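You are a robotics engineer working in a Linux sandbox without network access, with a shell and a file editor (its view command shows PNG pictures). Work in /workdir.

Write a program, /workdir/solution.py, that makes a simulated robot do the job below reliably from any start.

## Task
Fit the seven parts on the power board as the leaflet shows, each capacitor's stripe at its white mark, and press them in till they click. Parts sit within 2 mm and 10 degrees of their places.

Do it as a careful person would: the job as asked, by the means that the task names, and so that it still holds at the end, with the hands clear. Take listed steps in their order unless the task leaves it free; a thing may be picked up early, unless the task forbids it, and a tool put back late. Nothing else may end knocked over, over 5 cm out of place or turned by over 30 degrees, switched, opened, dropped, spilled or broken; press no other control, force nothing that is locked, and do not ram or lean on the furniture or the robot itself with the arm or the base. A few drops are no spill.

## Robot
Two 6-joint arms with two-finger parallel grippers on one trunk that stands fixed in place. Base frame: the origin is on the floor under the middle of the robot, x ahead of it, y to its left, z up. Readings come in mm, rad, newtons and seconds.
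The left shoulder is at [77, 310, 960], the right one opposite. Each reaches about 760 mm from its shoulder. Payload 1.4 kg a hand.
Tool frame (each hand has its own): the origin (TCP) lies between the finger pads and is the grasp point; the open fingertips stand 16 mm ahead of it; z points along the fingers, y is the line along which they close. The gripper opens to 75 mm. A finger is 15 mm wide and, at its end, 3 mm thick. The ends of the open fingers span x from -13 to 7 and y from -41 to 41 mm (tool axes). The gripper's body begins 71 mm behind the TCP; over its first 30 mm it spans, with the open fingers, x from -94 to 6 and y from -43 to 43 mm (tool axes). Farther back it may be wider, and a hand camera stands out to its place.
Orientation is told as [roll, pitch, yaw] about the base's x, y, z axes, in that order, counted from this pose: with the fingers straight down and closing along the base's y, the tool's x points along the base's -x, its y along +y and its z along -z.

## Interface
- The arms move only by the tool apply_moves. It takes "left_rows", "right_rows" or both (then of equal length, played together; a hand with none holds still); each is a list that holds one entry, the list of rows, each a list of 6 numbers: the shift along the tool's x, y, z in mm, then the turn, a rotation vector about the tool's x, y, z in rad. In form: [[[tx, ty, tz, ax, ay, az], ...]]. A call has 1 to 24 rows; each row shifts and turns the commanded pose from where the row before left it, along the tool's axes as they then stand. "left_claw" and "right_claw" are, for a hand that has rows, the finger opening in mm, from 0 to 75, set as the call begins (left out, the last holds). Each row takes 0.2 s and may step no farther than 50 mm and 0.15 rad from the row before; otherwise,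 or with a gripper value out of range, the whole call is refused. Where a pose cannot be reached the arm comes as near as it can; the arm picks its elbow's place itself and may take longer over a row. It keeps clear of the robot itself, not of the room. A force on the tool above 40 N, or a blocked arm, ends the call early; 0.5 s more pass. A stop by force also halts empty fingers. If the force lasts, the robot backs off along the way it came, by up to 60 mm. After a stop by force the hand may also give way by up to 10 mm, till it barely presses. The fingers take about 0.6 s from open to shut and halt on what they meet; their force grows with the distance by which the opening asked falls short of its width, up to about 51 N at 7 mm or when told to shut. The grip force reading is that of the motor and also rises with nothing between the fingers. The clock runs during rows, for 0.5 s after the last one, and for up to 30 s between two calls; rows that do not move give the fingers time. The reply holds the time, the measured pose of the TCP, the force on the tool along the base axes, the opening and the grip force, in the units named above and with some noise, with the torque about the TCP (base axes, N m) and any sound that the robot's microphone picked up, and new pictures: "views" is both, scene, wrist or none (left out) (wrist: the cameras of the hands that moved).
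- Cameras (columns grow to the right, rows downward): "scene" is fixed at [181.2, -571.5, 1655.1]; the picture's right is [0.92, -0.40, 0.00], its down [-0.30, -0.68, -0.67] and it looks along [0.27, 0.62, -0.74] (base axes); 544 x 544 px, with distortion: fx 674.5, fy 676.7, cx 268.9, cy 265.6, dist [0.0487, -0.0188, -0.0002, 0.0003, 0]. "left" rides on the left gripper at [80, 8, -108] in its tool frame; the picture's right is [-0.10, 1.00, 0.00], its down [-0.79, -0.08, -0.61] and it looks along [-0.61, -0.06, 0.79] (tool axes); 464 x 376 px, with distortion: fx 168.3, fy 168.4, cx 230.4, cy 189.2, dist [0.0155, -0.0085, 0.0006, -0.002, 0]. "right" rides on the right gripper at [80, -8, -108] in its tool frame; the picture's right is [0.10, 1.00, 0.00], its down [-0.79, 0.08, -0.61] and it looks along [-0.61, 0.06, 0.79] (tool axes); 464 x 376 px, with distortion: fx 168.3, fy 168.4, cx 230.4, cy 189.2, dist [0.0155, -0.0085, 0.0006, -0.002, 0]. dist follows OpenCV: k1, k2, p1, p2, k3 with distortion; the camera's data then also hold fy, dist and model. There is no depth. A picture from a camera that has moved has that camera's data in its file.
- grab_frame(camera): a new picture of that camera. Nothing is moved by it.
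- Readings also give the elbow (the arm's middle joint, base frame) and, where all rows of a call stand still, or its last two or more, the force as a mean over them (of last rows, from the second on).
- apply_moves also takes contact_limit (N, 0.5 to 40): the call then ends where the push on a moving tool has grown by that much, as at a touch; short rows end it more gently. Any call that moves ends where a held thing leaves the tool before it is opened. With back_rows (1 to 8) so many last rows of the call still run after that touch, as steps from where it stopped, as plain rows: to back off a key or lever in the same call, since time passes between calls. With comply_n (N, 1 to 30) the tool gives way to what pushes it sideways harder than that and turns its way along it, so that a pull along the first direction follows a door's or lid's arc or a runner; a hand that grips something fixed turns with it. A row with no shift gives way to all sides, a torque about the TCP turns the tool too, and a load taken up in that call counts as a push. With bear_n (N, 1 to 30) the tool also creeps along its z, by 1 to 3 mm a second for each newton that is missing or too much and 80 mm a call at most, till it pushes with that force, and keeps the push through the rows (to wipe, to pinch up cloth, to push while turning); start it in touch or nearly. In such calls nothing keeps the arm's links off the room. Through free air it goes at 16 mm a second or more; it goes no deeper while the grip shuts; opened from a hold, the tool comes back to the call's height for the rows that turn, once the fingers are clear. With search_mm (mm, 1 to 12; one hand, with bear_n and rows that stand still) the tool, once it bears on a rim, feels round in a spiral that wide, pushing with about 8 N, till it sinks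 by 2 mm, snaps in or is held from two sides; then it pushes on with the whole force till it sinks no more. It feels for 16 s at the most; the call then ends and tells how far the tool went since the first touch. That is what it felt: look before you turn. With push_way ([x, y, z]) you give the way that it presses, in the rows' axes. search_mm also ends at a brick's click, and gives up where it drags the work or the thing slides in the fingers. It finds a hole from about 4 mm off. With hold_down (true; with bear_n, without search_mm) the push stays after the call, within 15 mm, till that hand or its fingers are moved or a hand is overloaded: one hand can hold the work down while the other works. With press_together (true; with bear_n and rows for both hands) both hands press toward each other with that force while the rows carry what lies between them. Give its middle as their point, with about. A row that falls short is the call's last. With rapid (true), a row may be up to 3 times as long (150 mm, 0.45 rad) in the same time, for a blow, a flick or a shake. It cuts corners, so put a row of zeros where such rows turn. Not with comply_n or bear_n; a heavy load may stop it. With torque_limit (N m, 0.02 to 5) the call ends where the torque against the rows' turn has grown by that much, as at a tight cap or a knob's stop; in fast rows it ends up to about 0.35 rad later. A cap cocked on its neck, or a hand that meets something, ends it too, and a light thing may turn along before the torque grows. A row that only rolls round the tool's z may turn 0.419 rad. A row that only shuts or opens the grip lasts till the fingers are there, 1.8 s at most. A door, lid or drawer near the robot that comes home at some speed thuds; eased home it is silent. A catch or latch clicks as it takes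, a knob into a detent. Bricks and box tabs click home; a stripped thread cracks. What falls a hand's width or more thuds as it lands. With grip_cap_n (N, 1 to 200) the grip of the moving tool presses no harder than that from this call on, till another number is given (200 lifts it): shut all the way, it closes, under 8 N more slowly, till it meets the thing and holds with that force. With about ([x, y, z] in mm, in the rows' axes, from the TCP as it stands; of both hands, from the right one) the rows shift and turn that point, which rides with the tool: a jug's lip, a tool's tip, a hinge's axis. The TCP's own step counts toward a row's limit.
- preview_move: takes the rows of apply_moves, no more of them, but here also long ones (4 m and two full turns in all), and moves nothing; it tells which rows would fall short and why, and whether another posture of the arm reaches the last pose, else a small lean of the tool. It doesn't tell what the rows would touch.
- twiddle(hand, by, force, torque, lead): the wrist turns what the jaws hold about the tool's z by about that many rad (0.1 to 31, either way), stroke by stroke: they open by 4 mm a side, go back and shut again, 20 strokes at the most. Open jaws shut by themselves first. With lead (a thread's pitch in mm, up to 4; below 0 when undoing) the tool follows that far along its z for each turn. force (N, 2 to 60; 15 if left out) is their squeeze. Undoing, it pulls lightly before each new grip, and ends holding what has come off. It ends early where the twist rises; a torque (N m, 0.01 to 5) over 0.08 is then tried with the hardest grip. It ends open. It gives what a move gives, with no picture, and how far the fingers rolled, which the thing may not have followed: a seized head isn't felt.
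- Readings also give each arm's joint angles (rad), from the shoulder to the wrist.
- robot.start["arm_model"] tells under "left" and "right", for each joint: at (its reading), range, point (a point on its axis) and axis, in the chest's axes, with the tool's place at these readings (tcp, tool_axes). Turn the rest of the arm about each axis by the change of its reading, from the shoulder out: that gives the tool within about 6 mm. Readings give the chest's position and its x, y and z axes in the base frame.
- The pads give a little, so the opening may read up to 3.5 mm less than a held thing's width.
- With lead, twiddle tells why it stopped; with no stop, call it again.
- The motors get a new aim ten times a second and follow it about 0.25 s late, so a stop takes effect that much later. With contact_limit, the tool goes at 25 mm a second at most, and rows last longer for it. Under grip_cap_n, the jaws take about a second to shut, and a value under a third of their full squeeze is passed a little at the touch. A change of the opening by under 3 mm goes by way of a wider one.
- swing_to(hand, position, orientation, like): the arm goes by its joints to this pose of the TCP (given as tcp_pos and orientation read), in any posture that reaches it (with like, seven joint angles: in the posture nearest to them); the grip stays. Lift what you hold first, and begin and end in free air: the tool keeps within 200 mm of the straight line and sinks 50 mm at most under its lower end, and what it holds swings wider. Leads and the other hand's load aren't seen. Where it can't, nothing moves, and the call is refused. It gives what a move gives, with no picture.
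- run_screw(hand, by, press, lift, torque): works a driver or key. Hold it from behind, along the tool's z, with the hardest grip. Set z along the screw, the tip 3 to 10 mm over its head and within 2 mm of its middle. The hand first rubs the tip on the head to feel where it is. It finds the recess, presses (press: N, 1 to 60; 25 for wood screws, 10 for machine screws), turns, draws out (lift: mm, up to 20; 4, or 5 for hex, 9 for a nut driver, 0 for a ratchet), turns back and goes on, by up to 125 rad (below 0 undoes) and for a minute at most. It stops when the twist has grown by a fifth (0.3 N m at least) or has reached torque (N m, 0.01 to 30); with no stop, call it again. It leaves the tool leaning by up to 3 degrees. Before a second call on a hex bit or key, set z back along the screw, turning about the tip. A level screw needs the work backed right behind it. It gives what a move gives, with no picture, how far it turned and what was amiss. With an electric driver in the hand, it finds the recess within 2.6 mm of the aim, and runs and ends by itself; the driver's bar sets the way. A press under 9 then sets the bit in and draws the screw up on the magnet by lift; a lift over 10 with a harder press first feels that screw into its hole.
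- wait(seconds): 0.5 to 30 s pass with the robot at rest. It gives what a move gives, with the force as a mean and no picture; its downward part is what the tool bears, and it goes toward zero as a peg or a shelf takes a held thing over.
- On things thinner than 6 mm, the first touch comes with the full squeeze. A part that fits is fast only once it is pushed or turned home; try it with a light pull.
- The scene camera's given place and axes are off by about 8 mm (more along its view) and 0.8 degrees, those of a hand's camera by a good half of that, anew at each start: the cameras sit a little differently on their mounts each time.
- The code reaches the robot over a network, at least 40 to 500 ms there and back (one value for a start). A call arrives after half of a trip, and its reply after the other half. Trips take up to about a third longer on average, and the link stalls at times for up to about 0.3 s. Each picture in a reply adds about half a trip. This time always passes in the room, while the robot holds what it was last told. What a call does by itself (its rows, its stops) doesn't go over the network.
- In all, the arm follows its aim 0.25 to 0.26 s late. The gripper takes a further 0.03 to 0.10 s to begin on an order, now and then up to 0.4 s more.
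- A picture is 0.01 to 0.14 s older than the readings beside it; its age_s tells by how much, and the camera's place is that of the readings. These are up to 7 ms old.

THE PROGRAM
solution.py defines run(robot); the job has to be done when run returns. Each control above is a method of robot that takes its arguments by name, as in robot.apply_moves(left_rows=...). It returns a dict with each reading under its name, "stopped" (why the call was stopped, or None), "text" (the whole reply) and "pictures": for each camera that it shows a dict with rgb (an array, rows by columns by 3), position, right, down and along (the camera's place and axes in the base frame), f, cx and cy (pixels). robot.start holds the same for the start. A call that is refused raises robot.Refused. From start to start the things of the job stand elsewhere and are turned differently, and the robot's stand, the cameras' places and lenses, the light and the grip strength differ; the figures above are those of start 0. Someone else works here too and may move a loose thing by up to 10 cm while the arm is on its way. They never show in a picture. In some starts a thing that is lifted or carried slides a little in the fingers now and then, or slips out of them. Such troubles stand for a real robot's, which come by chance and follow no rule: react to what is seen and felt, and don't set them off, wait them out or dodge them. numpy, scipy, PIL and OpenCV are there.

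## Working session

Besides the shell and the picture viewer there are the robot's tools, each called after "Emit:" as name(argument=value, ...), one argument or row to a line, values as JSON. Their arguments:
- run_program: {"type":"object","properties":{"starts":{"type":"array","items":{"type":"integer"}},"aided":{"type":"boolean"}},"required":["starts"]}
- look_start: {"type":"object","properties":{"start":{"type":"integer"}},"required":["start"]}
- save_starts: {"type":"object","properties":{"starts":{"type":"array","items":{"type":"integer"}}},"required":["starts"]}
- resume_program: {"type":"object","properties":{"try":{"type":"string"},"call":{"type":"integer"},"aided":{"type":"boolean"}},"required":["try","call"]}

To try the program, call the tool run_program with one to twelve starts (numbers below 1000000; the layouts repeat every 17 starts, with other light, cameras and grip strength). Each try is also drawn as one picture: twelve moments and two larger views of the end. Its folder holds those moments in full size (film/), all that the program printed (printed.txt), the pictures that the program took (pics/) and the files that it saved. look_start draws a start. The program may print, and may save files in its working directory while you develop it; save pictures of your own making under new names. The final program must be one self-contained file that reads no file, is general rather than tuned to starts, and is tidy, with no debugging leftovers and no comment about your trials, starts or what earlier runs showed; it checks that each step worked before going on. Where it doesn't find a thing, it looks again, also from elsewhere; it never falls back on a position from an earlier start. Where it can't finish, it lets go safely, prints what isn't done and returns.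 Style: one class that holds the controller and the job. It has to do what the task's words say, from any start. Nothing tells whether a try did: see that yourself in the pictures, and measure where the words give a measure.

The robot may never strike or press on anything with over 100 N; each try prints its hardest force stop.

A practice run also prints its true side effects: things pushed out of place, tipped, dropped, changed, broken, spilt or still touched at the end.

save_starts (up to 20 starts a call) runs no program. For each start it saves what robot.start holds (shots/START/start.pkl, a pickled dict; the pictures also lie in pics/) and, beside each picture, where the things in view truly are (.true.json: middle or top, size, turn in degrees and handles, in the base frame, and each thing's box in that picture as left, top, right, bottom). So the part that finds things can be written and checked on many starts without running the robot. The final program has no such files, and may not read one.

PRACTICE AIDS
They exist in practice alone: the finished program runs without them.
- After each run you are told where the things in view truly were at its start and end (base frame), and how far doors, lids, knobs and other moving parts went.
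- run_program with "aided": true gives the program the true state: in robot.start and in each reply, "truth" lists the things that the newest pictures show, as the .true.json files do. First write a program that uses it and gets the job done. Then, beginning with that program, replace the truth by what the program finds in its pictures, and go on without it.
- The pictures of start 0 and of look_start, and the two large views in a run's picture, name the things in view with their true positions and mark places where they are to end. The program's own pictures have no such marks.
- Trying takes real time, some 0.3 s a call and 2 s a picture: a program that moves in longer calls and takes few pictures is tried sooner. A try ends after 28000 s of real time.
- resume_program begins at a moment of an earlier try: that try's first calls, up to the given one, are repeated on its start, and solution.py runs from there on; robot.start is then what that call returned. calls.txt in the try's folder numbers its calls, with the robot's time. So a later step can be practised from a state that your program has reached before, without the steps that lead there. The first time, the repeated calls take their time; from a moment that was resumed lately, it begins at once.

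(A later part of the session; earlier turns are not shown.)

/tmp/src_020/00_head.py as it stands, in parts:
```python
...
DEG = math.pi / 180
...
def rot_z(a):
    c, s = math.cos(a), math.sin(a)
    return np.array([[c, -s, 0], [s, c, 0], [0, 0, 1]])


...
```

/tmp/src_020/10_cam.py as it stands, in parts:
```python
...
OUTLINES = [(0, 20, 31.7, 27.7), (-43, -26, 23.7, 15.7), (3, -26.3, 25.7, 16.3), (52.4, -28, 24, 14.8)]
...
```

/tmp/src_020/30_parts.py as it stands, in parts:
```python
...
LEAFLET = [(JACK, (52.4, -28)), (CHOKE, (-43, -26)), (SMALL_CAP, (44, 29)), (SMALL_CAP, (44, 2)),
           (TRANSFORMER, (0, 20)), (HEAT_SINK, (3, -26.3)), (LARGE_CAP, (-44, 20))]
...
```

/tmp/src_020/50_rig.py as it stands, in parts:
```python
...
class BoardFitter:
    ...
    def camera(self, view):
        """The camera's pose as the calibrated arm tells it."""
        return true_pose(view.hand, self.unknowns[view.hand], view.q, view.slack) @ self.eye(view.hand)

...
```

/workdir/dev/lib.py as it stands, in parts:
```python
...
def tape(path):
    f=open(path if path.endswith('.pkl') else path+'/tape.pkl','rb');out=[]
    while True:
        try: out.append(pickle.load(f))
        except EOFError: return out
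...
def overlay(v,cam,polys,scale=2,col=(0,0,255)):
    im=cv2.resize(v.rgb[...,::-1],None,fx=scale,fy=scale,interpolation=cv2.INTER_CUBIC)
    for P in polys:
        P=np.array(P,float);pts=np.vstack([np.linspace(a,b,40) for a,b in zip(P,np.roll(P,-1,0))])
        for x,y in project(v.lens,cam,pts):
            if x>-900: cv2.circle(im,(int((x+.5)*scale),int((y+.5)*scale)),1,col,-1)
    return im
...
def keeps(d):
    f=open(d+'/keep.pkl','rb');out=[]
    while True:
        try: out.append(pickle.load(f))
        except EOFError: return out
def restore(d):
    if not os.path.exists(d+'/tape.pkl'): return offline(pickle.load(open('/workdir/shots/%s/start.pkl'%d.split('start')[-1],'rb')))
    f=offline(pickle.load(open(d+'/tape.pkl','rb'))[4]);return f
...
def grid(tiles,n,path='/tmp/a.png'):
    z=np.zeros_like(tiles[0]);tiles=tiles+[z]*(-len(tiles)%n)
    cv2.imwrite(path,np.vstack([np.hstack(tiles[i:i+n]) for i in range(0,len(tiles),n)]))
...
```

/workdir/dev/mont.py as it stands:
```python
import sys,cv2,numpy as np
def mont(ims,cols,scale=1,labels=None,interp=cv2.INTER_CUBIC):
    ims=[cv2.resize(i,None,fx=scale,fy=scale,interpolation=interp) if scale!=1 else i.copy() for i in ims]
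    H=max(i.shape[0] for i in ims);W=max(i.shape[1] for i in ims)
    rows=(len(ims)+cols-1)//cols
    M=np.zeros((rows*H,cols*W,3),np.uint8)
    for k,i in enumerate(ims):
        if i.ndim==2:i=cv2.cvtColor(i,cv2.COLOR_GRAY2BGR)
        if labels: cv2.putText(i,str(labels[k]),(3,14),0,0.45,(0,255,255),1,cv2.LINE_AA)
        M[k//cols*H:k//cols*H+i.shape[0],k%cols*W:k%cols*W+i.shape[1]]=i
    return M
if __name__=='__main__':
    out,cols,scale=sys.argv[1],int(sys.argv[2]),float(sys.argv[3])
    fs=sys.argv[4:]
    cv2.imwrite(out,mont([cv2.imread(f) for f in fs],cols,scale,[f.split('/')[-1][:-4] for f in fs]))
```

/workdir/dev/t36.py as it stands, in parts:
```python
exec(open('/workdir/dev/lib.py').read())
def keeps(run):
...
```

```bash
cd /workdir; awk '/===== large/{p=1} p' runs/020_start1777/out.txt | cut -c1-210 | head -120
```

```text
674 ===== large capacitor 44.37
674 PICK large capacitor right 3.45 seat 22.00 76.36 [ 0.33 -0.37 -0.87]
684 confirm large capacitor [ 1.78 -1.88 -0.72  0.02 -0.09 -0.46] miss 0.10 0.10 1321 -7573.99 [0] vs [ 1.2 -1.  -0.5] yaw 154/154 tilt 0/0
686   approach right [ 3.94  0.69  1.95  0.09  0.11 -0.26] [ -2. -10.  -1.   5.   0.   3.] [-0.2  1.   0.1]
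688   approach right [ 0.98 -0.84  0.42  0.15  0.18 -0.14] [-0. -1. -1. -2. -2. -1.] [-0.6  0.7  0. ]
688 confirm large capacitor [-0.21  0.05  0.04 -0.06  0.11 -0.33] miss 0.09 0.06 1583 -9756.64 [0] vs [ 0.9 -0.9 -0.5] yaw 154/154 tilt 0/0
690   approach right [-0.    1.55 -0.38 -0.39  0.09  0.22] [ 0.  1. -0.  5. -5.  2.] [-0.5 -0.6  0.2]
692   approach right [-0.23 -0.23 -0.41 -0.17 -0.12 -0.06] [ 1.  4. -5.  5.  0. -4.] [-0.3  0.1 -0.4]
694 closing right 21.50 22
696 closed right 20.80 22 53.70 [-0.2 -0.4  2.1]
698 PLAN large capacitor right 2.10 seat 84.0753868790483
705 sight right (np.float32(0.8515565), array([-1.84, -5.53,  0.4 , -0.03,  0.01, -0.  ]))
705 grip right large capacitor [ 0.53  0.34 -1.64  5.84 -0.49 10.81] miss 0.07 1598 -1763.20 vs [-1.6  3.4  0.3] yaw -103/-91 tilt 1/0
705 CYCLE large capacitor 0 [-0.  0.  0.] [0. 0. 0.]
705 MODE 2
717   rubbed [-1.16 -1.46  2.58 -0.16  0.09 -1.97] [-0.5  0.3  0.8] []
718   pressed [ 0.99 -0.45  1.12 -0.17 -0.05 -0.44] [0.8 0.5 6.6] []
718 sight right None
718 grip right large capacitor [ 0.57  0.85 -2.36  1.3  -3.15  4.75] miss 0.23 1617 -1171.58 vs [-1.7  1.3 -0.6] yaw -84/-80 tilt 1/2
718 stand large capacitor before [-0.47 -2.03  3.95 -0.59 -1.51 -2.69] after [-0.97 -2.66  4.56 -0.82  1.33  4.81] False
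718 CYCLE large capacitor 1 [-0.  0.  0.] [-0.28 -1.22  0.  ]
718 MODE 3
727   rubbed [ 0.15 -0.18  3.02 -0.2   0.01 -4.16] [-0.4 -0.5  3.5] []
729   pressed [ 1.23 -0.06  0.85 -0.25 -0.27 -0.24] [-3.5 -1.1  5.8] []
729 sight right (np.float32(0.18539748), array([-78.23,  58.29,  34.11,   0.6 ,   0.32,   0.6 ]))
729 grip right large capacitor [ 1.04  0.67 -2.76  3.86 -1.85  8.37] miss 0.14 1623 -1460.33 vs [-1.5  0.3 -1.3] yaw -95/-87 tilt 3/5
729 stand large capacitor before [ 1.14  0.45  4.41 -0.6  -1.59 -4.87] after [ 2.13  0.37  4.6  -0.51 -2.97 -9.28] False
729 CYCLE large capacitor 2 [-0.13  0.07  0.  ] [ 0.41 -0.95  0.  ]
729 MODE 2
740   rubbed [-0.36 -1.25  2.54 -0.45 -0.06 -1.72] [-4.  -2.5  1.7] []
741   pressed [ 0.49 -0.73  1.39 -0.42 -0.03 -0.39] [-1.3  0.6  6.6] []
741 sight right None
741 grip right large capacitor [ 0.71  0.9  -3.03  0.86 -3.8   3.67] miss 0.20 1639 -1241.64 vs [-2.5  1.8 -0.6] yaw -85/-83 tilt 1/3
741 stand large capacitor before [-0.05 -0.88  3.91 -0.89 -1.65 -2.44] after [-0.81 -1.    4.28 -0.69  0.32  3.13] False
741 CYCLE large capacitor 3 [0.01 0.03 0.  ] [ 0.37 -1.47  0.  ]
741 MODE 1
750   rubbed [-1.28 -0.05  3.77 -0.02  0.39 -4.14] [2.9 1.9 3.6] []
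751   pressed [ 0.44  0.2   1.3  -0.12  0.   -0.25] [-3.3 -2.1  5.7] []
751 sight right None
751 grip right large capacitor [ 0.7   0.7  -2.46  3.59 -1.67  7.53] miss 0.10 1621 -1465.62 vs [-1.7  0.4 -1.6] yaw -96/-88 tilt 4/5
751 stand large capacitor before [-0.95  0.87  5.11 -0.41 -1.22 -4.85] after [-0.52  1.05  4.62 -0.6  -3.39 -9.56] False
751 CYCLE large capacitor 4 [0.67 0.38 0.  ] [-0.2  -0.95  0.  ]
751 MODE 3
760   rubbed [-0.3   0.16  2.92 -0.    0.13 -4.3 ] [-1.9 -1.5  2.1] []
762   pressed [ 1.07  1.06  1.36  0.   -0.22 -0.4 ] [1.1 0.1 8. ] []
762 sight right None
762 grip right large capacitor [ 0.5   0.89 -2.53  1.93 -2.9   5.25] miss 0.23 1626 -1283.27 vs [-1.5  0.8 -0.8] yaw -88/-83 tilt 1/3
762 stand large capacitor before [ 0.61  0.52  4.32 -0.41 -1.47 -5.01] after [ 0.06  0.42  4.47 -0.35 -0.19 -2.21] False
762 CYCLE large capacitor 5 [-0.65  0.44  0.  ] [ 0.17 -0.64  0.  ]
762 MODE 1
771   rubbed [-0.05  1.41  3.51  0.06  0.14 -4.24] [2.4 0.7 3.8] []
772   pressed [ 0.82  1.13  1.85  0.16 -0.13 -0.23] [2.  0.6 8.1] []
772 sight right None
772 grip right large capacitor [ 0.01  0.86 -1.92  2.21 -2.43  5.4 ] miss 0.18 1594 -1341.41 vs [-1.3  3.2 -0.9] yaw -89/-84 tilt 2/5
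772 stand large capacitor before [ 0.47  1.46  4.86 -0.41 -1.45 -4.96] after [-0.03  1.72  4.52 -0.41 -1.95 -5.22] False
772 CYCLE large capacitor 6 [-0.24  0.75  0.  ] [0.45 0.23 0.  ]
772 MODE 0
783   rubbed [-0.87 -5.    2.61 -0.99  0.03 -1.83] [-3.  -1.9  2. ] []
785   pressed [ 1.5  -3.3   1.51 -0.77 -0.16 -0.22] [1.1 1.5 9.4] []
785 sight right None
785 grip right large capacitor [ 1.13  0.75 -3.16  1.93 -2.43  5.01] miss 0.16 1641 -1233.51 vs [-1.4  0.9 -0.2] yaw -85/-81 tilt 2/5
785 stand large capacitor before [-0.73 -5.87  4.01 -1.58 -1.51 -2.55] after [ 0.76 -6.25  4.64 -1.64 -1.48 -2.08] False
785 CYCLE large capacitor 7 [ 1.85 -1.6   0.  ] [ 0.01 -3.29  0.  ]
785 MODE 3
794   rubbed [-1.62  2.1   3.75  0.39  0.49 -4.1 ] [ 0.2 -0.1  2.5] []
795   pressed [-0.27  2.24  1.28  0.37  0.16 -0.3 ] [-3.4 -2.   6.6] []
795 sight right (np.float32(0.7846326), array([-8.13,  9.93,  2.72,  0.09,  0.04,  0.09]))
795 grip right large capacitor [ 0.04  0.85 -1.91  3.2  -2.17  7.67] miss 0.20 1598 -1342.43 vs [-1.5  2.3 -1.7] yaw -94/-87 tilt 2/4
795 stand large capacitor before [-0.9   4.81  5.12  0.01 -1.12 -4.81] after [-2.32  5.21  4.48 -0.2  -1.28 -7.77] False
797 !!! the large capacitor doesn't go into its holes
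812 inspect large capacitor [ 1.1  -0.15 -0.18 -2.18  2.99 -6.19] sd [0.42 0.15 0.63 0.43 0.41 0.52] miss 0.08 2543 [-2595, -2328, -2056, -2447, -1927, -1577, -1862, -1844, -1727, -2197, -1677, -1327, -1612, -1
824 inspect large capacitor [-0.05  0.04  0.24  0.39 -0.03  0.84] sd [0.36 0.15 0.54 0.36 0.49 0.55] miss 0.07 3648 [-3908, -3932, -3922, -3549, -3447, -2376, -2699, -3160, -3129, -2928] [0] [-1.51 -1.37  1.09]
824 PLAN large capacitor right 3.96 seat 85.35556057586109
831 sight right (np.float32(0.35365096), array([-11.43,  -9.78,   2.22,  -0.05,   0.07,   0.11]))
831 grip right large capacitor [ 0.51 -0.29 -1.05  4.95 -0.99  8.44] miss 0.07 1622 -1795.02 vs [-0.8 -0.6  1.6] yaw -100/-89 tilt 1/1
831 CYCLE large capacitor 0 [-0. -0.  0.] [0. 0. 0.]
831 MODE 3
840   rubbed [-1.5   1.31  4.85  0.18  0.57 -4.06] [2.9 1.5 2.8] []
841   pressed [-1.03  0.97  2.79  0.08  0.25 -0.15] [1.2 1.4 6. ] []
841 sight right None
841 grip right large capacitor [-1.27  0.2   0.17  0.37 -4.29  2.57] miss 0.29 1609 -1139.05 vs [-2.4  3.2 -1.1] yaw -83/-80 tilt 4/0
841 stand large capacitor before [-1.5   1.31  4.85  0.18  0.57 -4.06] after [-4.66  1.28  4.73  0.16  4.01  3.32] False
841 CYCLE large capacitor 1 [0. 0. 0.] [-0.9   0.78  0.  ]
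841 MODE 1
847 ~~ ['heard: snap']
851   rubbed [-3.41  1.28 -0.45 -0.12  1.01 -3.71] [-0.5 -0.5  1.9] ['snap']
852   pressed [-3.44  0.81 -1.7  -0.29  0.91 -0.72] [-0.6  1.3  5.3] ['snap']
854 released 40.40 18 ['snap']
861 END 50.86 275 304 MB
```

```bash
cd /workdir; cat dev/lib.py; cat src/10_cam.py
```

```text
import sys,glob,os
sys.path.insert(0,'/workdir/dev')
_src=''.join(open(f).read() for f in sorted(glob.glob('/workdir/src/*.py')))+open('/workdir/dev/dbg.py').read()
open('/tmp/lib_src.py','w').write(_src)
exec(compile(_src,'/tmp/lib_src.py','exec'))
from mont import mont
def offline(start,quiet=True):
    f=BoardFitter(Record(start=start))
    f.log=(lambda *a:None) if quiet else print
    return f
def tape(path):
    f=open(path if path.endswith('.pkl') else path+'/tape.pkl','rb');out=[]
    while True:
        try: out.append(pickle.load(f))
        except EOFError: return out
def show(kind,frame,shot,size=200,both=True):
    r=compare(kind,frame,shot,slopes=False);back=inv(OPPONENT).T
    to=lambda a:(255*np.clip(a@back,0,1)[...,::-1]**.8).astype(np.uint8)
    d,u=getattr(r,'drawn',(shot.image,shot.usable));d=to(d);d[~u]=d[~u]//2+np.uint8([0,0,90])
    a=cv2.resize(to(shot.image),(size,size),interpolation=cv2.INTER_CUBIC)
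    g=((np.arange(size)+.5)/size*len(shot.rays)-.5-shot.half)/shot.f
    dep,lab=cast(kind.solids,np.dstack(np.meshgrid(g,g)).astype(np.float32),inv(frame)@shot.camera)
    l=np.where(lab<0,-1,lab//FACES*4+np.where(lab%FACES>=14,3,np.minimum(lab%FACES,2)))
    for i,s in enumerate(kind.solids):
        if s.axis is not None: l[l==i*4+2]=i*4+1
    e=(l!=np.roll(l,1,0))|(l!=np.roll(l,1,1));e[::2,::2]=e[1::2,1::2]=False;b=a.copy();b[e]=(0,255,0)
    return [b,cv2.resize(d,(size,size),interpolation=cv2.INTER_CUBIC)] if both else [b]
KIND={k.name:k for k,_ in LEAFLET}
def as_truth(fit):
    """centre, tilt of a fit in the truth's terms"""
    k=fit.kind;c=carry(fit.pose,(0,0,(k.height-5)/2));return c,np.degrees(np.arccos(np.clip(fit.pose[2,2],-1,1)))
class Replay:
    """plays a tape back to the program, whatever it asks"""
    class Refused(Exception): pass
    def __init__(s,path): s.T=tape(path);s.start=s.T[0][4];s.n=0
    def __getattr__(s,name):
        def call(**k):
            s.n+=1;assert s.T[s.n][1]==name,(s.n,name,s.T[s.n][1]);return s.T[s.n][4]
        return call
RUNS={0:'010_start102',1:'010_start103',2:'011_start121',3:'010_start105',4:'010_start106',5:'010_start107',6:'010_start108',7:'010_start109',8:'010_start110',9:'011_start128',10:'010_start112',11:'010_start113',12:'011_start114',13:'011_start115',14:'011_start116',15:'011_start117',16:'011_start118'}
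def rows_of(f,h,k,start):
    F=[start]
    for w in k.get(h+'_rows',[[]])[0]: F.append(F[-1]@twist(np.array(w)))
    return F
def dataset(run):
    """fitter with the run's final calibration, and all its views (with tag, n, truth)"""
    run='/workdir/runs/'+RUNS.get(run,run);T=tape(run);f=offline(T[0][4]);V=[];f.T=T;f.paths={}
    for n,name,k,tag,r in T:
        if n:
            F={h:rows_of(f,h,k,f.command[h]) for h in SIDE if h+'_rows' in k};f.paths[n]=F
            f.absorb(r,() if r.get('stopped') else {h:[q for q in (inverse(h,x) for x in F[h][1:]) if q is not None] for h in F})
            for h in F: f.command[h]=f.stopped_at(h,F[h]) if r.get('stopped') else F[h][-1]
        for h,p in r.get('pictures',{}).items():
            if h in SIDE: v=f.view(h,p);v.tag=tag;v.n=n;v.truth=r.get('truth');V.append(v)
    c=pickle.load(open(run+'/cal.pkl','rb'));f.unknowns,f.board=c[:2]
    if len(c)>2: f.sightings,f.truth=c[2:4]
    return f,V
def overlay(v,cam,polys,scale=2,col=(0,0,255)):
    im=cv2.resize(v.rgb[...,::-1],None,fx=scale,fy=scale,interpolation=cv2.INTER_CUBIC)
    for P in polys:
        P=np.array(P,float);pts=np.vstack([np.linspace(a,b,40) for a,b in zip(P,np.roll(P,-1,0))])
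        for x,y in project(v.lens,cam,pts):
            if x>-900: cv2.circle(im,(int((x+.5)*scale),int((y+.5)*scale)),1,col,-1)
    return im
def ds(L):
    start,V,u,b,s,truth,tr=pickle.load(open(f'/tmp/ds{L}.pkl','rb'));f=offline(start);f.unknowns,f.board,f.sightings,f.truth,f.tr=u,b,s,truth,tr
    for v in V:
        v.lens=f.lens[v.hand];v.white=f.white[v.hand]=white_of(v.rgb,f.white[v.hand])
    return f,V
def keeps(d):
    f=open(d+'/keep.pkl','rb');out=[]
    while True:
        try: out.append(pickle.load(f))
        except EOFError: return out
def restore(d):
    if not os.path.exists(d+'/tape.pkl'): return offline(pickle.load(open('/workdir/shots/%s/start.pkl'%d.split('start')[-1],'rb')))
    f=offline(pickle.load(open(d+'/tape.pkl','rb'))[4]);return f
def kshots(f,k):
    """shots of a kept moment: what, clock, unknowns, board, hand, views, before, after, kind"""
    what,clock,f.unknowns,f.board,hand,views,before,after,name=k[:9];kind=KIND[name]
    for v in views: v.lens=f.lens[v.hand]
    if what=='confirm':
        f.mark_holder();return kind,[f.table_shot(v,carry(before,kind.middle),kind.radius+9,.65) for v in views]
    f.held[hand]=Record(part=Record(kind=kind),grip=before);S=[f.hand_shot(hand,v) for v in views];f.held[hand]=None
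    return kind,S
def ktiles(f,k,size=170,full=False):
    kind,S=kshots(f,k);out=[]
    for s in S:
        fr=k[7]
        if s.slip>1 and k[0]=='inspect':
            r=refine(kind,fr,[s],lambda F:(apart(kind,F,fr),trusting(*[.02]*3,*[.001]*3)),(1,.5,0));fr=pose(None,r.slips[0])@fr
        t=show(kind,fr,s,size);raw=cv2.resize((255*np.clip(s.rgb,0,1)[...,::-1]**.7).astype(np.uint8),(size,size),interpolation=cv2.INTER_CUBIC)
        cv2.putText(t[0],'%s %d'%(k[0][:4],k[1]),(2,12),0,.45,(0,255,255));out+=[raw,t[0]]+([cv2.resize(s.view.rgb[...,::-1],(size,size))] if full else [])
    return out
def grid(tiles,n,path='/tmp/a.png'):
    z=np.zeros_like(tiles[0]);tiles=tiles+[z]*(-len(tiles)%n)
    cv2.imwrite(path,np.vstack([np.hstack(tiles[i:i+n]) for i in range(0,len(tiles),n)]))
def state_at(d,clock=None,n=None):
    """fitter (current code) at a moment of a run, with the calibration redone from the tape"""
    T=tape(d);f=offline(T[0][4]);f.T=T;f.V=[];f.paths={}
    for i,name,k,tag,r in T:
        if (n is not None and i>n) or (clock is not None and r.get('clock',0)>clock): break
        if i and 'text' in r and 'left_tcp_pos' in r:
            F={h:rows_of(f,h,k,f.command[h]) for h in SIDE if h+'_rows' in k};f.paths[i]=F
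            for h in F: f.claw[h]=k[h+'_claw']
            f.absorb(r,() if r.get('stopped') else {h:[q for q in (inverse(h,x) for x in F[h][1:]) if q is not None] for h in F})
            for h in F: f.command[h]=f.stopped_at(h,F[h]) if r.get('stopped') else F[h][-1]
            if name=='swing_to': f.command[k['hand']]=f.read_pose(k['hand'])
        for h,p in r.get('pictures',{}).items():
            if h in SIDE: v=f.view(h,p);v.n=i;v.clock=r.get('clock');v.truth=r.get('truth');f.V.append(v)
    return f
def recal(f,upto=22):
    """redo the calibration from the first views"""
    V=f.V[2:upto];f.board=None
    for v in V[:2]:
        if not f.sightings:
            green=mean_seen(f.table_maps([v],board_share,[BOARD_Z])[0])*(MAP_X<660)*(abs(MAP_Y)<260)[:,None]
            s=best_box(green.astype(np.float32),130,85,[0.0])[1][:3,3];f.board=pose(rot_z(-90*DEG),(s[0],s[1],BOARD_Z))
        f.sight_board(v,30 if not f.sightings else 60)
    for i,v in enumerate(V[2:]):
        if v.clock<f.tcal: f.sight_board(v,30 if sum(s.hand==v.hand for s in f.sightings)<4 else 15)
    f.mark_holder()
def run15(s):
    p=f'/tmp/r15_{s}.pkl';d=f'/workdir/runs/015_start{s}';f=state_at(d)
    L=[l.split() for l in open(d+'/out.txt') if 'leaflet' in l];f.tcal=float(L[-1][0])+1
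    if os.path.exists(p): f.unknowns,f.board,f.sightings=pickle.load(open(p,'rb'));f.mark_holder()
    else: recal(f,30);pickle.dump((f.unknowns,f.board,f.sightings),open(p,'wb'))
    f.find_leaflet([v for v in f.V if v.clock is not None and v.clock<f.tcal]);return f
def run_at(d,clock):
    """state of a full run at a clock, with the calibration and fixtures that it logged"""
    f=state_at(d,clock);K=keeps(d);k=([k for k in K if k[1]<=clock] or K[:1])[-1];f.unknowns,f.board=dict(k[2]),k[3];f.mark_holder()
    for l in open(d+'/out.txt'):
        w=l.replace('[',' ').replace(']',' ').split()
        if len(w)>2 and w[0].isdigit() and float(w[0])<=clock+1:
            if w[1]=='leaflet': f.fixtures['leaflet']=fixture(pose(rot_z(float(w[6])*DEG),list(map(float,w[3:6])))@shift(-10)@pose(rot_y(23*DEG))@shift(80,0,150),(80,214,155))
            if w[1]=='block' and float(w[3])>.5: f.fixtures[w[2]+' block']=fixture(pose(rot_z(float(w[7])*DEG),list(map(float,w[4:7])))@shift(z=8),(28,100,8))
    return f
def fit_tiles(fit,shots,size=150):
    out=[]
    for s,sl in zip(shots,fit.slips):
        t=show(fit.kind,pose(None,sl)@fit.pose,s,size);raw=cv2.resize((255*np.clip(s.rgb,0,1)[...,::-1]**.7).astype(np.uint8),(size,size),interpolation=cv2.INTER_CUBIC)
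        cv2.putText(t[0],'%d'%s.view.clock,(2,12),0,.45,(0,255,255));out+=[raw,t[0],t[1]]
    return out
def ttell(fit):
    c,t=as_truth(fit);return '%s %d m%.2f a%d %s yaw %.0f tilt %.0f'%(fit.kind.name,fit.cost,fit.miss,fit.area,np.round(c),np.degrees(np.arctan2(fit.pose[1,0],fit.pose[0,0])),t)
# ---------------------------------------------------------------- cameras

def blur(image, sigma):
    return cv2.GaussianBlur(image, (0, 0), sigma)


def make_lens(picture):
    """A camera's inner data, with the ray of every pixel."""
    matrix = np.array([[picture["f"], 0, picture["cx"]], [0, picture["fy"], picture["cy"]], [0, 0, 1.0]])
    dist = np.array(picture["dist"], float)
    rows, columns = picture["rgb"].shape[:2]
    grid = np.dstack(np.meshgrid(np.arange(columns), np.arange(rows))).reshape(-1, 1, 2).astype(float)
    rays = cv2.undistortPointsIter(grid, matrix, dist, None, None, (3, 20, 1e-6))
    straight = cv2.initUndistortRectifyMap(matrix, dist, None, matrix, (columns, rows), cv2.CV_32FC1)
    return Record(matrix=matrix, dist=dist, f=picture["f"], size=(columns, rows), straight=straight,
                  rays=rays.reshape(rows, columns, 2).astype(np.float32))


def balanced(view):
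    return view.rgb / view.white.astype(np.float32)


def camera_pose(picture):
    axes = np.c_[picture["right"], picture["down"], picture["along"]]
    return pose(Rotation.from_matrix(axes).as_matrix(), picture["position"])


def project(lens, camera, points):
    """Pixels of points; those behind the camera or far to its side get a place outside the picture."""
    local = (np.reshape(points, (-1, 3)) - camera[:3, 3]) @ camera[:3, :3]
    depth = np.maximum(local[:, 2], 1e-3)
    x, y = local[:, 0] / depth, local[:, 1] / depth
    k1, k2, p1, p2, k3 = lens.dist
    r = np.minimum(x * x + y * y, 3.6)
    gain = 1 + r * (k1 + r * (k2 + r * k3))
    pixels = np.c_[x * gain + 2 * p1 * x * y + p2 * (r + 2 * x * x), y * gain + p1 * (r + 2 * y * y) + 2 * p2 * x * y]
    pixels = pixels * lens.matrix[(0, 1), (0, 1)] + lens.matrix[:2, 2]
    pixels[r >= 3.6] = -999
    return pixels


def in_picture(lens, pixels, border=2):
    return ((pixels >= border) & (pixels <= np.array(lens.size) - 1 - border)).all(-1)


def fine_rays(lens, box, factor):
    """Rays through a grid that is factor times finer than the pixels of box (left, top, right, bottom)."""
    left, top, right, bottom = box
    return cv2.resize(lens.rays[top:bottom, left:right], None, fx=factor, fy=factor, interpolation=cv2.INTER_LINEAR)


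def on_plane(rays, camera, height=0.0):
    """Where rays meet a level plane: x, y and depth."""
    r = camera[:3, :3].astype(np.float32)
    way = [rays[..., 0] * r[i, 0] + rays[..., 1] * r[i, 1] + r[i, 2] for i in range(3)]
    depth = np.float32(height - camera[2, 3]) / np.minimum(way[2], -1e-3)
    return depth * way[0] + np.float32(camera[0, 3]), depth * way[1] + np.float32(camera[1, 3]), depth


def from_above(lens, camera, image, xs, ys, height):
    """The picture as a map of a level plane."""
    cells = np.c_[(xs[1] - xs[0], 0, 0), (0, ys[1] - ys[0], 0), (xs[0], ys[0], height) - camera[:3, 3]]
    warp = lens.matrix @ camera[:3, :3].T @ cells
    result = cv2.warpPerspective(cv2.remap(image, *lens.straight, cv2.INTER_LINEAR), warp, (len(xs), len(ys)),
                                 flags=cv2.INTER_LINEAR | cv2.WARP_INVERSE_MAP)
    result[warp[2, 0] * np.arange(len(xs)) + warp[2, 1] * np.arange(len(ys))[:, None] + warp[2, 2] < 1] = 0
    return result


def aimed_camera(target, distance, elevation, bearing, high, wide, spin):
    """A hand camera's place and its tool's axes, for a look at target. The angles are in degrees:
    high and wide tell where in the picture the target appears, spin rolls the hand about the line of sight."""
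    aim = rot_z(bearing * DEG) @ rot_y((elevation - 90) * DEG) @ DOWN
    return pose(aim @ rot_z(spin * DEG) @ rot_y((37.6 - high) * DEG) @ rot_x(wide * DEG), target - distance * aim[:, 2])


# ---------------------------------------------------------------- the board's print

PRINT_SCALE = 8
OUTLINES = [(0, 20, 31.7, 27.7), (-43, -26, 23.7, 15.7), (3, -26.3, 25.7, 16.3), (52.4, -28, 24, 14.8)]
RINGS = [(-44, 20, 11.85, 14.1), (44, 29, 7.35, 9.7), (44, 2, 7.35, 9.7)]
HOLES = [(-44, 25), (-44, 15), (-4, 30), (4, 30), (-9, 10), (9, 10), (44, 31.5), (44, 26.5), (44, 4.5), (44, -0.5),
         (-50.5, -26), (-35.5, -26), (-6, -27.5), (12, -27.5), (3, -32), (45, -28), (55, -28), (50, -32.5)]
CHIPS = [(-23, -8), (-18, -8), (27, -8), (27, 16), (27, 36)]


def draw_print():
    """The board's white print and pads, over 140 x 100 mm about its middle."""
    image = np.zeros((200 * PRINT_SCALE, 280 * PRINT_SCALE), np.uint8)

    def fill(points, shade):
        pixels = (np.array(points) + (70, 50)) * 2 * PRINT_SCALE - 0.5
        cv2.fillPoly(image, [np.round(pixels * 16).astype(np.int32)], shade, 8, 4)

    def arc(u, v, radius, half=math.pi):
        return [(u + radius * math.sin(a), v - radius * math.cos(a)) for a in np.linspace(-half, half, 60)]

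    def box(u, v, width, height):
        return [(u + a * width / 2, v + b * height / 2) for a, b in ((-1, -1), (1, -1), (1, 1), (-1, 1))]

    for u, v, width, height in OUTLINES:
        fill(box(u, v, width + 0.6, height + 0.6), 255)
        fill(box(u, v, width - 0.6, height - 0.6), 0)
    for u, v, radius, reach in RINGS:
        fill(arc(u, v, radius + 0.3), 255)
        fill(arc(u, v, radius - 0.3), 0)
        fill([(u, v)] + arc(u, v, reach, 55 * DEG), 255)
    for u, v in HOLES:
        fill(arc(u, v, 2.0), 170)
        fill(arc(u, v, 1.1), 0)
    for u, v in CHIPS:
        fill(box(u, v, 1.6, 3.2), 170)
    fill(arc(0, 3.5, 1.8), 190)
    return blur(cv2.resize(image, None, fx=0.5, fy=0.5, interpolation=cv2.INTER_AREA).astype(np.float32) / 255, 1.0)


PRINT = draw_print()


def search_print(lens, camera, red, reach, yaws, heights):
    """Coarse match of the print near where camera (its pose in the board's frame) expects it."""
    def detail(image):
        return blur(image, 1.2) - blur(image, 4)

    pattern = detail(cv2.resize(PRINT, (140, 100), interpolation=cv2.INTER_AREA))[10:-10, 6:-6]
    xs, ys = np.arange(-64 - reach, 64 + reach) + 0.5, np.arange(-40 - reach, 40 + reach) + 0.5
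    best = (-1.0, camera)
    for height, yaw in itertools.product(heights, yaws):
        trial = pose(rot_z(yaw), (0, 0, height)) @ camera
        seen = np.clip(detail(from_above(lens, trial, red, xs, ys, 0.0)), -0.03, 0.08)
        scores = cv2.matchTemplate(seen, pattern, cv2.TM_CCOEFF_NORMED)
        row, column = np.unravel_index(scores.argmax(), scores.shape)
        if scores.max() > best[0]:
            best = (scores.max(), shift(reach - column, reach - row) @ trial)
    return best[1]


def align_print(lens, camera, red, hidden, sigmas):
    """Refines the camera's pose in the board's frame. Gives it, its covariance and the match; None if unseen."""
    for sigma in np.repeat(sigmas, 2):
        u, v, depth = on_plane(lens.rays, camera)
        inside = (abs(u) < 64) & (abs(v) < 39) & ~hidden
        if inside.sum() < 500:
            return None
        left, top, width, height = cv2.boundingRect(inside.astype(np.uint8))
        crop = np.s_[top:top + height, left:left + width]
        mask = cv2.erode(inside[crop].astype(np.float32), np.ones((3, 3)), borderValue=0)
        near, wide, used = blur(mask, sigma) + 1e-6, blur(mask, 2 * sigma + 2) + 1e-6, mask > 0
        if used.sum() < 300:
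            return None

        def band(image):
            return (blur(image * mask, sigma) / near - blur(image * mask, 2 * sigma + 2) / wide)[used]

        u, v, _ = on_plane(fine_rays(lens, (left, top, left + width, top + height), 3), camera)
        drawn = cv2.remap(PRINT, (u + 70) * PRINT_SCALE - 0.5, (v + 50) * PRINT_SCALE - 0.5, cv2.INTER_LINEAR)
        drawn = blur(cv2.resize(drawn, (width, height), interpolation=cv2.INTER_AREA), 0.8)
        x, y, z = lens.rays[crop][..., 0], lens.rays[crop][..., 1], depth[crop]
        gy, gx = (g * np.float32(lens.f) for g in np.gradient(drawn))
        slopes = np.stack([band(s) for s in (gx / z, gy / z, -(gx * x + gy * y) / z, -gx * x * y - gy * (1 + y * y),
                                             gx * (1 + x * x) + gy * x * y, gy * x - gx * y)], 1).astype(float)
        expected, seen = band(drawn), band(red[crop])
        gain = expected @ seen / (expected @ expected + 1e-9)
        if gain < 0.02:
            return None
        miss = seen / gain - expected
        weight = 1 / (1 + (miss / 0.12) ** 2)
        normal = slopes.T @ (slopes * weight[:, None]) + 1e-6 * np.eye(6)
        camera = camera @ twist(np.linalg.solve(normal, slopes.T @ (miss * weight)))
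    match = expected @ seen / math.sqrt((expected @ expected) * (seen @ seen))
    return camera, inv(normal) * np.mean(weight * miss ** 2) * 40, match
```

```bash
cd /workdir; cat > /tmp/v1.py <<'E'
exec(open('/workdir/dev/lib.py').read())
tiles=[]
for d in ('runs/020_start1777','runs/020_start1779','runs/020_start1776'):
    f=restore(d);K=[k for k in keeps(d) if k[0]=='grip' and k[8]=='large capacitor']
    for k in K[:3]:
        f.unknowns,f.board=k[2],k[3];v=k[5][0];v.lens=f.lens[v.hand]
        cam=inv(f.board)@f.camera(v)
        polys=[[(u+a*w/2,vv+b*h/2,0) for a,b in ((-1,-1),(1,-1),(1,1),(-1,1))] for u,vv,w,h in OUTLINES+[(0,0,130,85)]]
        im=overlay(v,cam,polys,2)
        im=im[100:660,164:764];cv2.putText(im,'%s %d'%(d[-4:],k[1]),(5,20),0,.7,(0,255,255));tiles.append(cv2.resize(im,(480,448)))
grid(tiles,3)
E
python3 /tmp/v1.py
```

```text
(no output)
```

View /tmp/a.png

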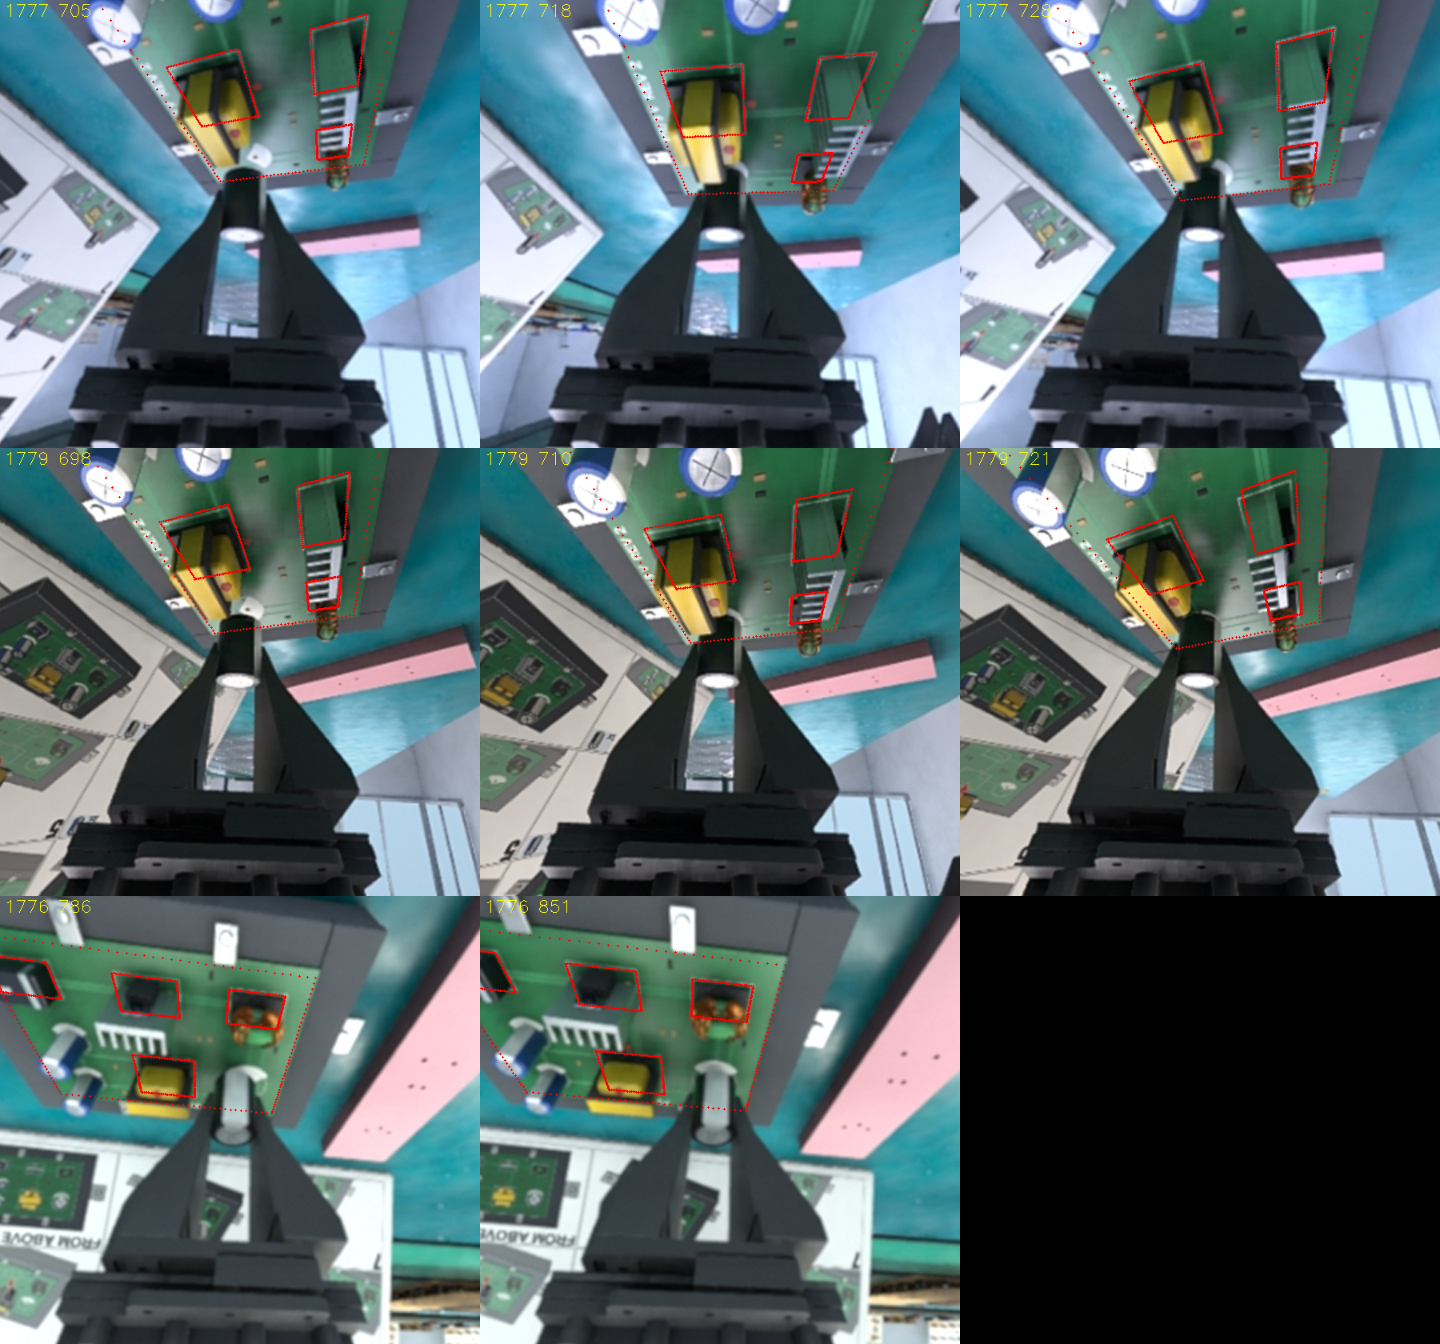

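```bash
cd /workdir; cat > /tmp/v2.py <<'E'
exec(open('/workdir/dev/lib.py').read())
T=tape('runs/020_start1777')
for n,name,k,tag,r in T[::-1]:
    if r.get('truth'):
        for t in r['truth']: print({k:v for k,v in t.items() if k in('name','centre','yaw','tilt','top')})
        break
print(T[-1][4].keys())
E
python3 /tmp/v2.py; sed -n 1,120p src/65_survey.py
```

```text
{'name': 'barrel jack', 'centre': [502.0, -102.0, 793.0], 'yaw': -92.0, 'tilt': 0}
{'name': 'ring choke', 'centre': [504.0, -7.0, 800.0], 'yaw': -91.0, 'tilt': 0}
{'name': 'small capacitor', 'centre': [559.0, -94.0, 799.0], 'yaw': -90.0, 'tilt': 0}
{'name': 'small capacitor', 'centre': [532.0, -94.0, 799.0], 'yaw': -81.0, 'tilt': 0}
{'name': 'transformer', 'centre': [550.0, -50.0, 800.0], 'yaw': -89.0, 'tilt': 0}
{'name': 'heat sink', 'centre': [504.0, -53.0, 802.0], 'yaw': -91.0, 'tilt': 0}
{'name': 'large capacitor', 'centre': [550.0, -6.0, 804.0], 'yaw': -90.0, 'tilt': 0}
{'name': 'right parts block', 'centre': [427.0, -210.0, 768.0], 'yaw': -117.0, 'tilt': 0}
{'name': 'left parts block', 'centre': [510.0, 214.0, 768.0], 'yaw': -75.0, 'tilt': 0}
dict_keys(['stopped', 'text', 'clock', 'left_tcp_pos', 'left_orientation', 'left_ft_force', 'left_moment', 'left_grip_width', 'left_gripper_force', 'left_joint angles', 'left_elbow', 'right_tcp_pos', 'right_orientation', 'right_ft_force', 'right_moment', 'right_grip_width', 'right_gripper_force', 'right_joint angles', 'right_elbow', "right joints allow a turn about the tool's z of", 'chest position', 'chest axes', 'truth', 'pictures'])
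    # ------------------------------------------------------------ the survey of the table

    def own_hand(self, view, rays, grow=2.5, turned=np.eye(4)):
        """Depth at which rays of a view meet its own hand."""
        eye = self.eye(view.hand) @ turned
        palm = slab("black", (-100, FLAT_X + grow), (-70, 70), (-100, PALM_Z + grow))
        return np.minimum(finger_depth(rays, eye, view.opening, grow), cast([palm], rays, eye)[0])

    def fixture_depth(self, camera, rays, names):
        """Depth at which a camera's rays meet one of these fixtures."""
        depth = np.full(rays.shape[:2], np.inf, np.float32)
        for box in (self.fixtures[name] for name in names if name in self.fixtures):
            solid = slab("black", *np.c_[-box.half - 1.5, box.half + 1.5])
            depth = np.minimum(depth, cast([solid], rays, box.back @ camera)[0])
        return depth

    def shows_fixtures(self, camera, rays, names):
        return self.fixture_depth(camera, rays, names) < np.inf

    def shows_blocks(self, camera, rays):
        """Tells for a camera's rays whether they meet a block or come close to it, and whether they do so at its side."""
        hits = np.zeros((3,) + rays.shape[:2], bool)
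        for box in (self.fixtures[name] for name in BLOCKS if name in self.fixtures):
            for hit, grow in zip(hits, ((-6, 6), (-2, 2), ((2, -2), (2, -2), (15.9, 0)))):
                hit |= cast([slab("pink", *np.c_[-box.half, box.half] + grow)], rays, box.back @ camera)[1] >= 0
        return hits[0], hits[1] & ~hits[2]

    def hidden_in(self, view, fixtures=(), loads=()):
        """The pixels of a view that show its own hand, these fixtures or these parts (each a kind and its pose)."""
        rays, camera = view.lens.rays[::2, ::2], self.camera(view)
        hidden = (self.own_hand(view, rays) < np.inf) | self.shows_fixtures(camera, rays, fixtures)
        for kind, frame in loads:
            hidden |= cast(grown(kind, 2.0), rays, inv(frame) @ camera)[1] >= 0
        return cv2.resize(hidden.astype(np.uint8), view.lens.size, interpolation=cv2.INTER_NEAREST) > 0

    def seated(self):
        return [(part.kind, part.pose) for part in self.parts if part.seated]

    def bare_table(self, view):
        share = bare_share(smoothed(view), *self.shows_blocks(self.camera(view), view.lens.rays), 255 / view.white)
        return cv2.morphologyEx(np.float32(share), cv2.MORPH_CLOSE, np.ones((3, 3)))

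    def map_holder(self, views):
        """Keeps a picture of the empty board in its holder."""
        maps = [from_above(view.lens, view.on_board, np.dstack([balanced(view), ~self.hidden_in(view)]), HOLDER_X, HOLDER_Y, 0)
                for view in views if view.on_board is not None]
        maps = np.ma.masked_array(maps, np.repeat(np.array(maps)[..., 3:] < 0.99, 4, -1))
        self.empty_holder = np.float32(np.ma.median(maps, 0).filled(0.2)[..., :3] @ OPPONENT.T)

    def holder_ground(self, image, camera, rays):
        """What an image would show of the empty board and holder, in the light that it shows them in."""
        u, v, _ = on_plane(rays, inv(self.board) @ camera)
        ground = cv2.remap(self.empty_holder, u - HOLDER_X[0].item(), v - HOLDER_Y[0].item(), cv2.INTER_LINEAR,
                           borderMode=cv2.BORDER_REPLICATE)
        return np.float32(ground + spread_over(image - ground, misfit(image - ground) < 0.7, 4))

    def odd_on_holder(self, view):
        image, camera = smoothed(view) @ OPPONENT.T, self.camera(view)
        odd = ramp(misfit(image - self.holder_ground(image, camera, view.lens.rays)), 0.3, 1.0)
        return np.where(self.hidden_in(view, (), self.seated()), 0.3, odd * self.shows_fixtures(camera, view.lens.rays, HOLDER))

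    def over_holder(self, points, margin=0.0):
        box = self.fixtures["holder"]
        return box_distance(carry(box.back, points)[..., :2], box.half[:2]) < margin

    def table_maps(self, views, share, heights, fixtures=(), parts=()):
        """For each height and view, a map of what share tells for the view's pixels; nan where it isn't seen."""
        maps = []
        for view in views:
            image = np.dstack([share(view), ~self.hidden_in(view, fixtures, parts)]).astype(np.float32)
            seen = [from_above(view.lens, self.camera(view), image, MAP_X, MAP_Y, height) for height in heights]
            maps.append([np.where(level[..., 1] > 0.99, level[..., 0], np.nan).astype(np.float16) for level in seen])
        return np.array(maps).swapaxes(0, 1)

    def camera_at(self, hand, place, yaw, pitch, roll=0.0):
        """Motor angles that bring the camera to a place, with the tool turned by these degrees."""
        rotation = tool_pose(place, yaw * DEG, pitch * DEG, roll * DEG)[:3, :3]
        return self.joints_for(hand, pose(rotation, place - rotation @ self.eye(hand)[:3, 3]))

    def look_from(self, hand, q, views):
        self.travel(hand, q, views="wrist")
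        views.append(self.look(hand))

    def find_board(self):
        """Looks for the board with both hands, from several places if need be. Gives the views that show it."""
        for back, aside, yaw in ((280, 140, 15), (250, 200, 40), (250, 230, -10)):
            ways = {hand: joint_line(hand, self.joints[hand], self.camera_at(hand, (back, aside * side, 1040), -yaw * side, 18))
                    for hand, side in SIDE.items()}
            self.drive({hand: self.against_friction(hand, way) for hand, way in ways.items()}, 2, views="wrist")
            views = [self.look(hand) for hand in SIDE]
            for view in views:
                green = mean_seen(self.table_maps([view], board_share, [BOARD_Z])[0]) * (MAP_X < 660) * (abs(MAP_Y) < 260)[:, None]
                for _ in range(3 if not self.sightings else 1):
                    if not self.sightings:
                        spot = best_box(green.astype(np.float32), 130, 85, [0.0])[1][:3, 3]
                        self.board = pose(rot_z(-90 * DEG), (spot[0], spot[1], BOARD_Z))
                        green[norm(map_points() - spot, axis=2) < 70] = 0
                    if self.sight_board(view, 30 if not self.sightings else 60):
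                        break
            if self.sightings:
                return views
        raise Mishap("the board isn't to be seen")

    def find_leaflet(self, views):
        """Marks the room that the leaflet takes up: it leans back from the edge where its paper meets the table."""
        paper, teal = (mean_seen(self.table_maps(views, share, [TABLE_Z], HOLDER)[0]) for share in (paper_share, teal_share))
        evidence = (paper - np.minimum(4 * teal, 1)) * (MAP_X > self.board[0, 3])
        score, edge = best_box(evidence, 420, 16, np.arange(-30, 31, 1.5) * DEG, (24, 0, 16))
        self.log("leaflet", score, edge[:3, 3], turn_of(edge)[2] / DEG)  #DBG
        if score > 0.4:
            self.fixtures["leaflet"] = fixture(edge @ shift(-10) @ pose(rot_y(23 * DEG)) @ shift(80, 0, 150), (80, 214, 155))

    def calibrate_arms(self, views):
        """Shows the board to each hand in postures that differ as much as they can."""
        for hand in SIDE:
            self.park(OTHER[hand])
            aims = [aimed_camera(self.board[:3, 3], *way) for way in itertools.product(
                (150, 210), (30, 45, 60), range(-100, 101, 20), (22, 32), [0], (-35, 0, 35))]
            options = [(q, aim) for aim in aims for q in [self.joints_to_see(hand, aim, 0.12)] if q is not None]
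            tried = [self.joints[hand]]
```

```bash
cd /workdir; cat > dev/aimval.py <<'E'
exec(open('/workdir/dev/lib.py').read())
def collect(batches):
    out=[]
    for d in sorted(sum((glob.glob(f'/workdir/runs/{b}_start*') for b in batches),[])):
        T=tape(d);K=keeps(d)
        tr={round(r['clock'],1):r['truth'] for *_,r in T if r.get('truth')}
        last={}
        for c in sorted(tr):
            for t in tr[c]: last.setdefault(t['name'],{}).setdefault(c,[]).append(t)
        # true board from seated parts
        est=[]
        for kind,place in LEAFLET:
            if kind.name not in last: continue
            for t in last[kind.name][max(last[kind.name])]:
                off=rot_z(-90*DEG)@np.r_[place,0];b=np.array(t['centre'])-off
                if norm((b-K[-1][3][:3,3])[:2])<8 and t['tilt']<2: est.append(b[:2])
        if len(est)<3: continue
        B=np.mean(est,0)
        L=[l.split() for l in open(d+'/out.txt')]
        step=-1;aims=[]
        for i,w in enumerate(L):
            if len(w)>2 and w[1]=='=====': step+=1
            if len(w)>2 and w[1]=='CYCLE' and ' 0 [' in ' '.join(w[:6]): aims.append((float(w[0]),step,'aim'))
            if len(w)>2 and w[1]=='stand': aims.append((float(w[0]),step,'stand'))
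        for c,step,what in aims:
            js=[j for j,k in enumerate(K) if k[0]==('grip' if what=='aim' else 'stand') and abs(k[1]-c)<.6]
            if not js: continue
            j=js[-1];k=K[j];i=j
            while K[i][0] in('grip','stand'): i-=1
            cs=[x for x in tr if x<=k[1]+.06]
            ts=[t for t in tr[max(cs)] if t['name']==k[8]]
            if not ts: continue
            seat=np.r_[B,0]+rot_z(-90*DEG)@np.r_[LEAFLET[step][1],0]
            t=min(ts,key=lambda t:norm((t['centre']-seat)[:2]))
            out.append(Record(d=d,step=step,what=what,k=k,before=K[i][2:4],true=(t['centre']-seat)[:2],yaw=t['yaw'],tilt=t['tilt']))
    return out
if __name__=='__main__':
    A=collect(sys.argv[1:]);pickle.dump(A,open('/tmp/aims.pkl','wb'));print(len(A))
E
OMP_NUM_THREADS=1 timeout 500 python3 dev/aimval.py 019 020; ls -la /tmp/aims.pkl
```

```text
Traceback (most recent call last):
  File "/workdir/dev/aimval.py", line 38, in <module>
    A=collect(sys.argv[1:]);pickle.dump(A,open('/tmp/aims.pkl','wb'));print(len(A))
  File "/workdir/dev/aimval.py", line 5, in collect
    T=tape(d);K=keeps(d)
  File "<string>", line 12, in tape
FileNotFoundError: [Errno 2] No such file or directory: '/workdir/runs/019_start16/tape.pkl'
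ls: cannot access '/tmp/aims.pkl': No such file or directory
```

```bash
cd /workdir; ls runs/01[6-9]*/ -d; ls runs/019_start16; sed -i "s|        T=tape(d);K=keeps(d)|        if not os.path.exists(d+'/keep.pkl') or not os.path.exists(d+'/tape.pkl'): continue\n        T=tape(d);K=keeps(d)|" dev/aimval.py; OMP_NUM_THREADS=1 timeout 500 python3 dev/aimval.py 018 020; ls -la /tmp/aims.pkl
```

```text
runs/016_start1734/
runs/016_start1742/
runs/016_start1745/
runs/016_start1750/
runs/017_start1752/
runs/017_start1753/
runs/017_start1754/
runs/017_start1755/
runs/017_start1756/
runs/017_start1757/
runs/017_start1758/
runs/017_start1760/
runs/017_start1761/
runs/017_start1763/
runs/017_start1764/
runs/017_start1765/
runs/019_start16/
calls.txt
film
film.png
out.txt
pics
printed.txt
solution.pyTraceback (most recent call last):
  File "/workdir/dev/aimval.py", line 39, in <module>
    A=collect(sys.argv[1:]);pickle.dump(A,open('/tmp/aims.pkl','wb'));print(len(A))
  File "/workdir/dev/aimval.py", line 7, in collect
    tr={round(r['clock'],1):r['truth'] for *_,r in T if r.get('truth')}
              ~^^^^^^^^^
KeyError: 'clock'
ls: cannot access '/tmp/aims.pkl': No such file or directory
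```

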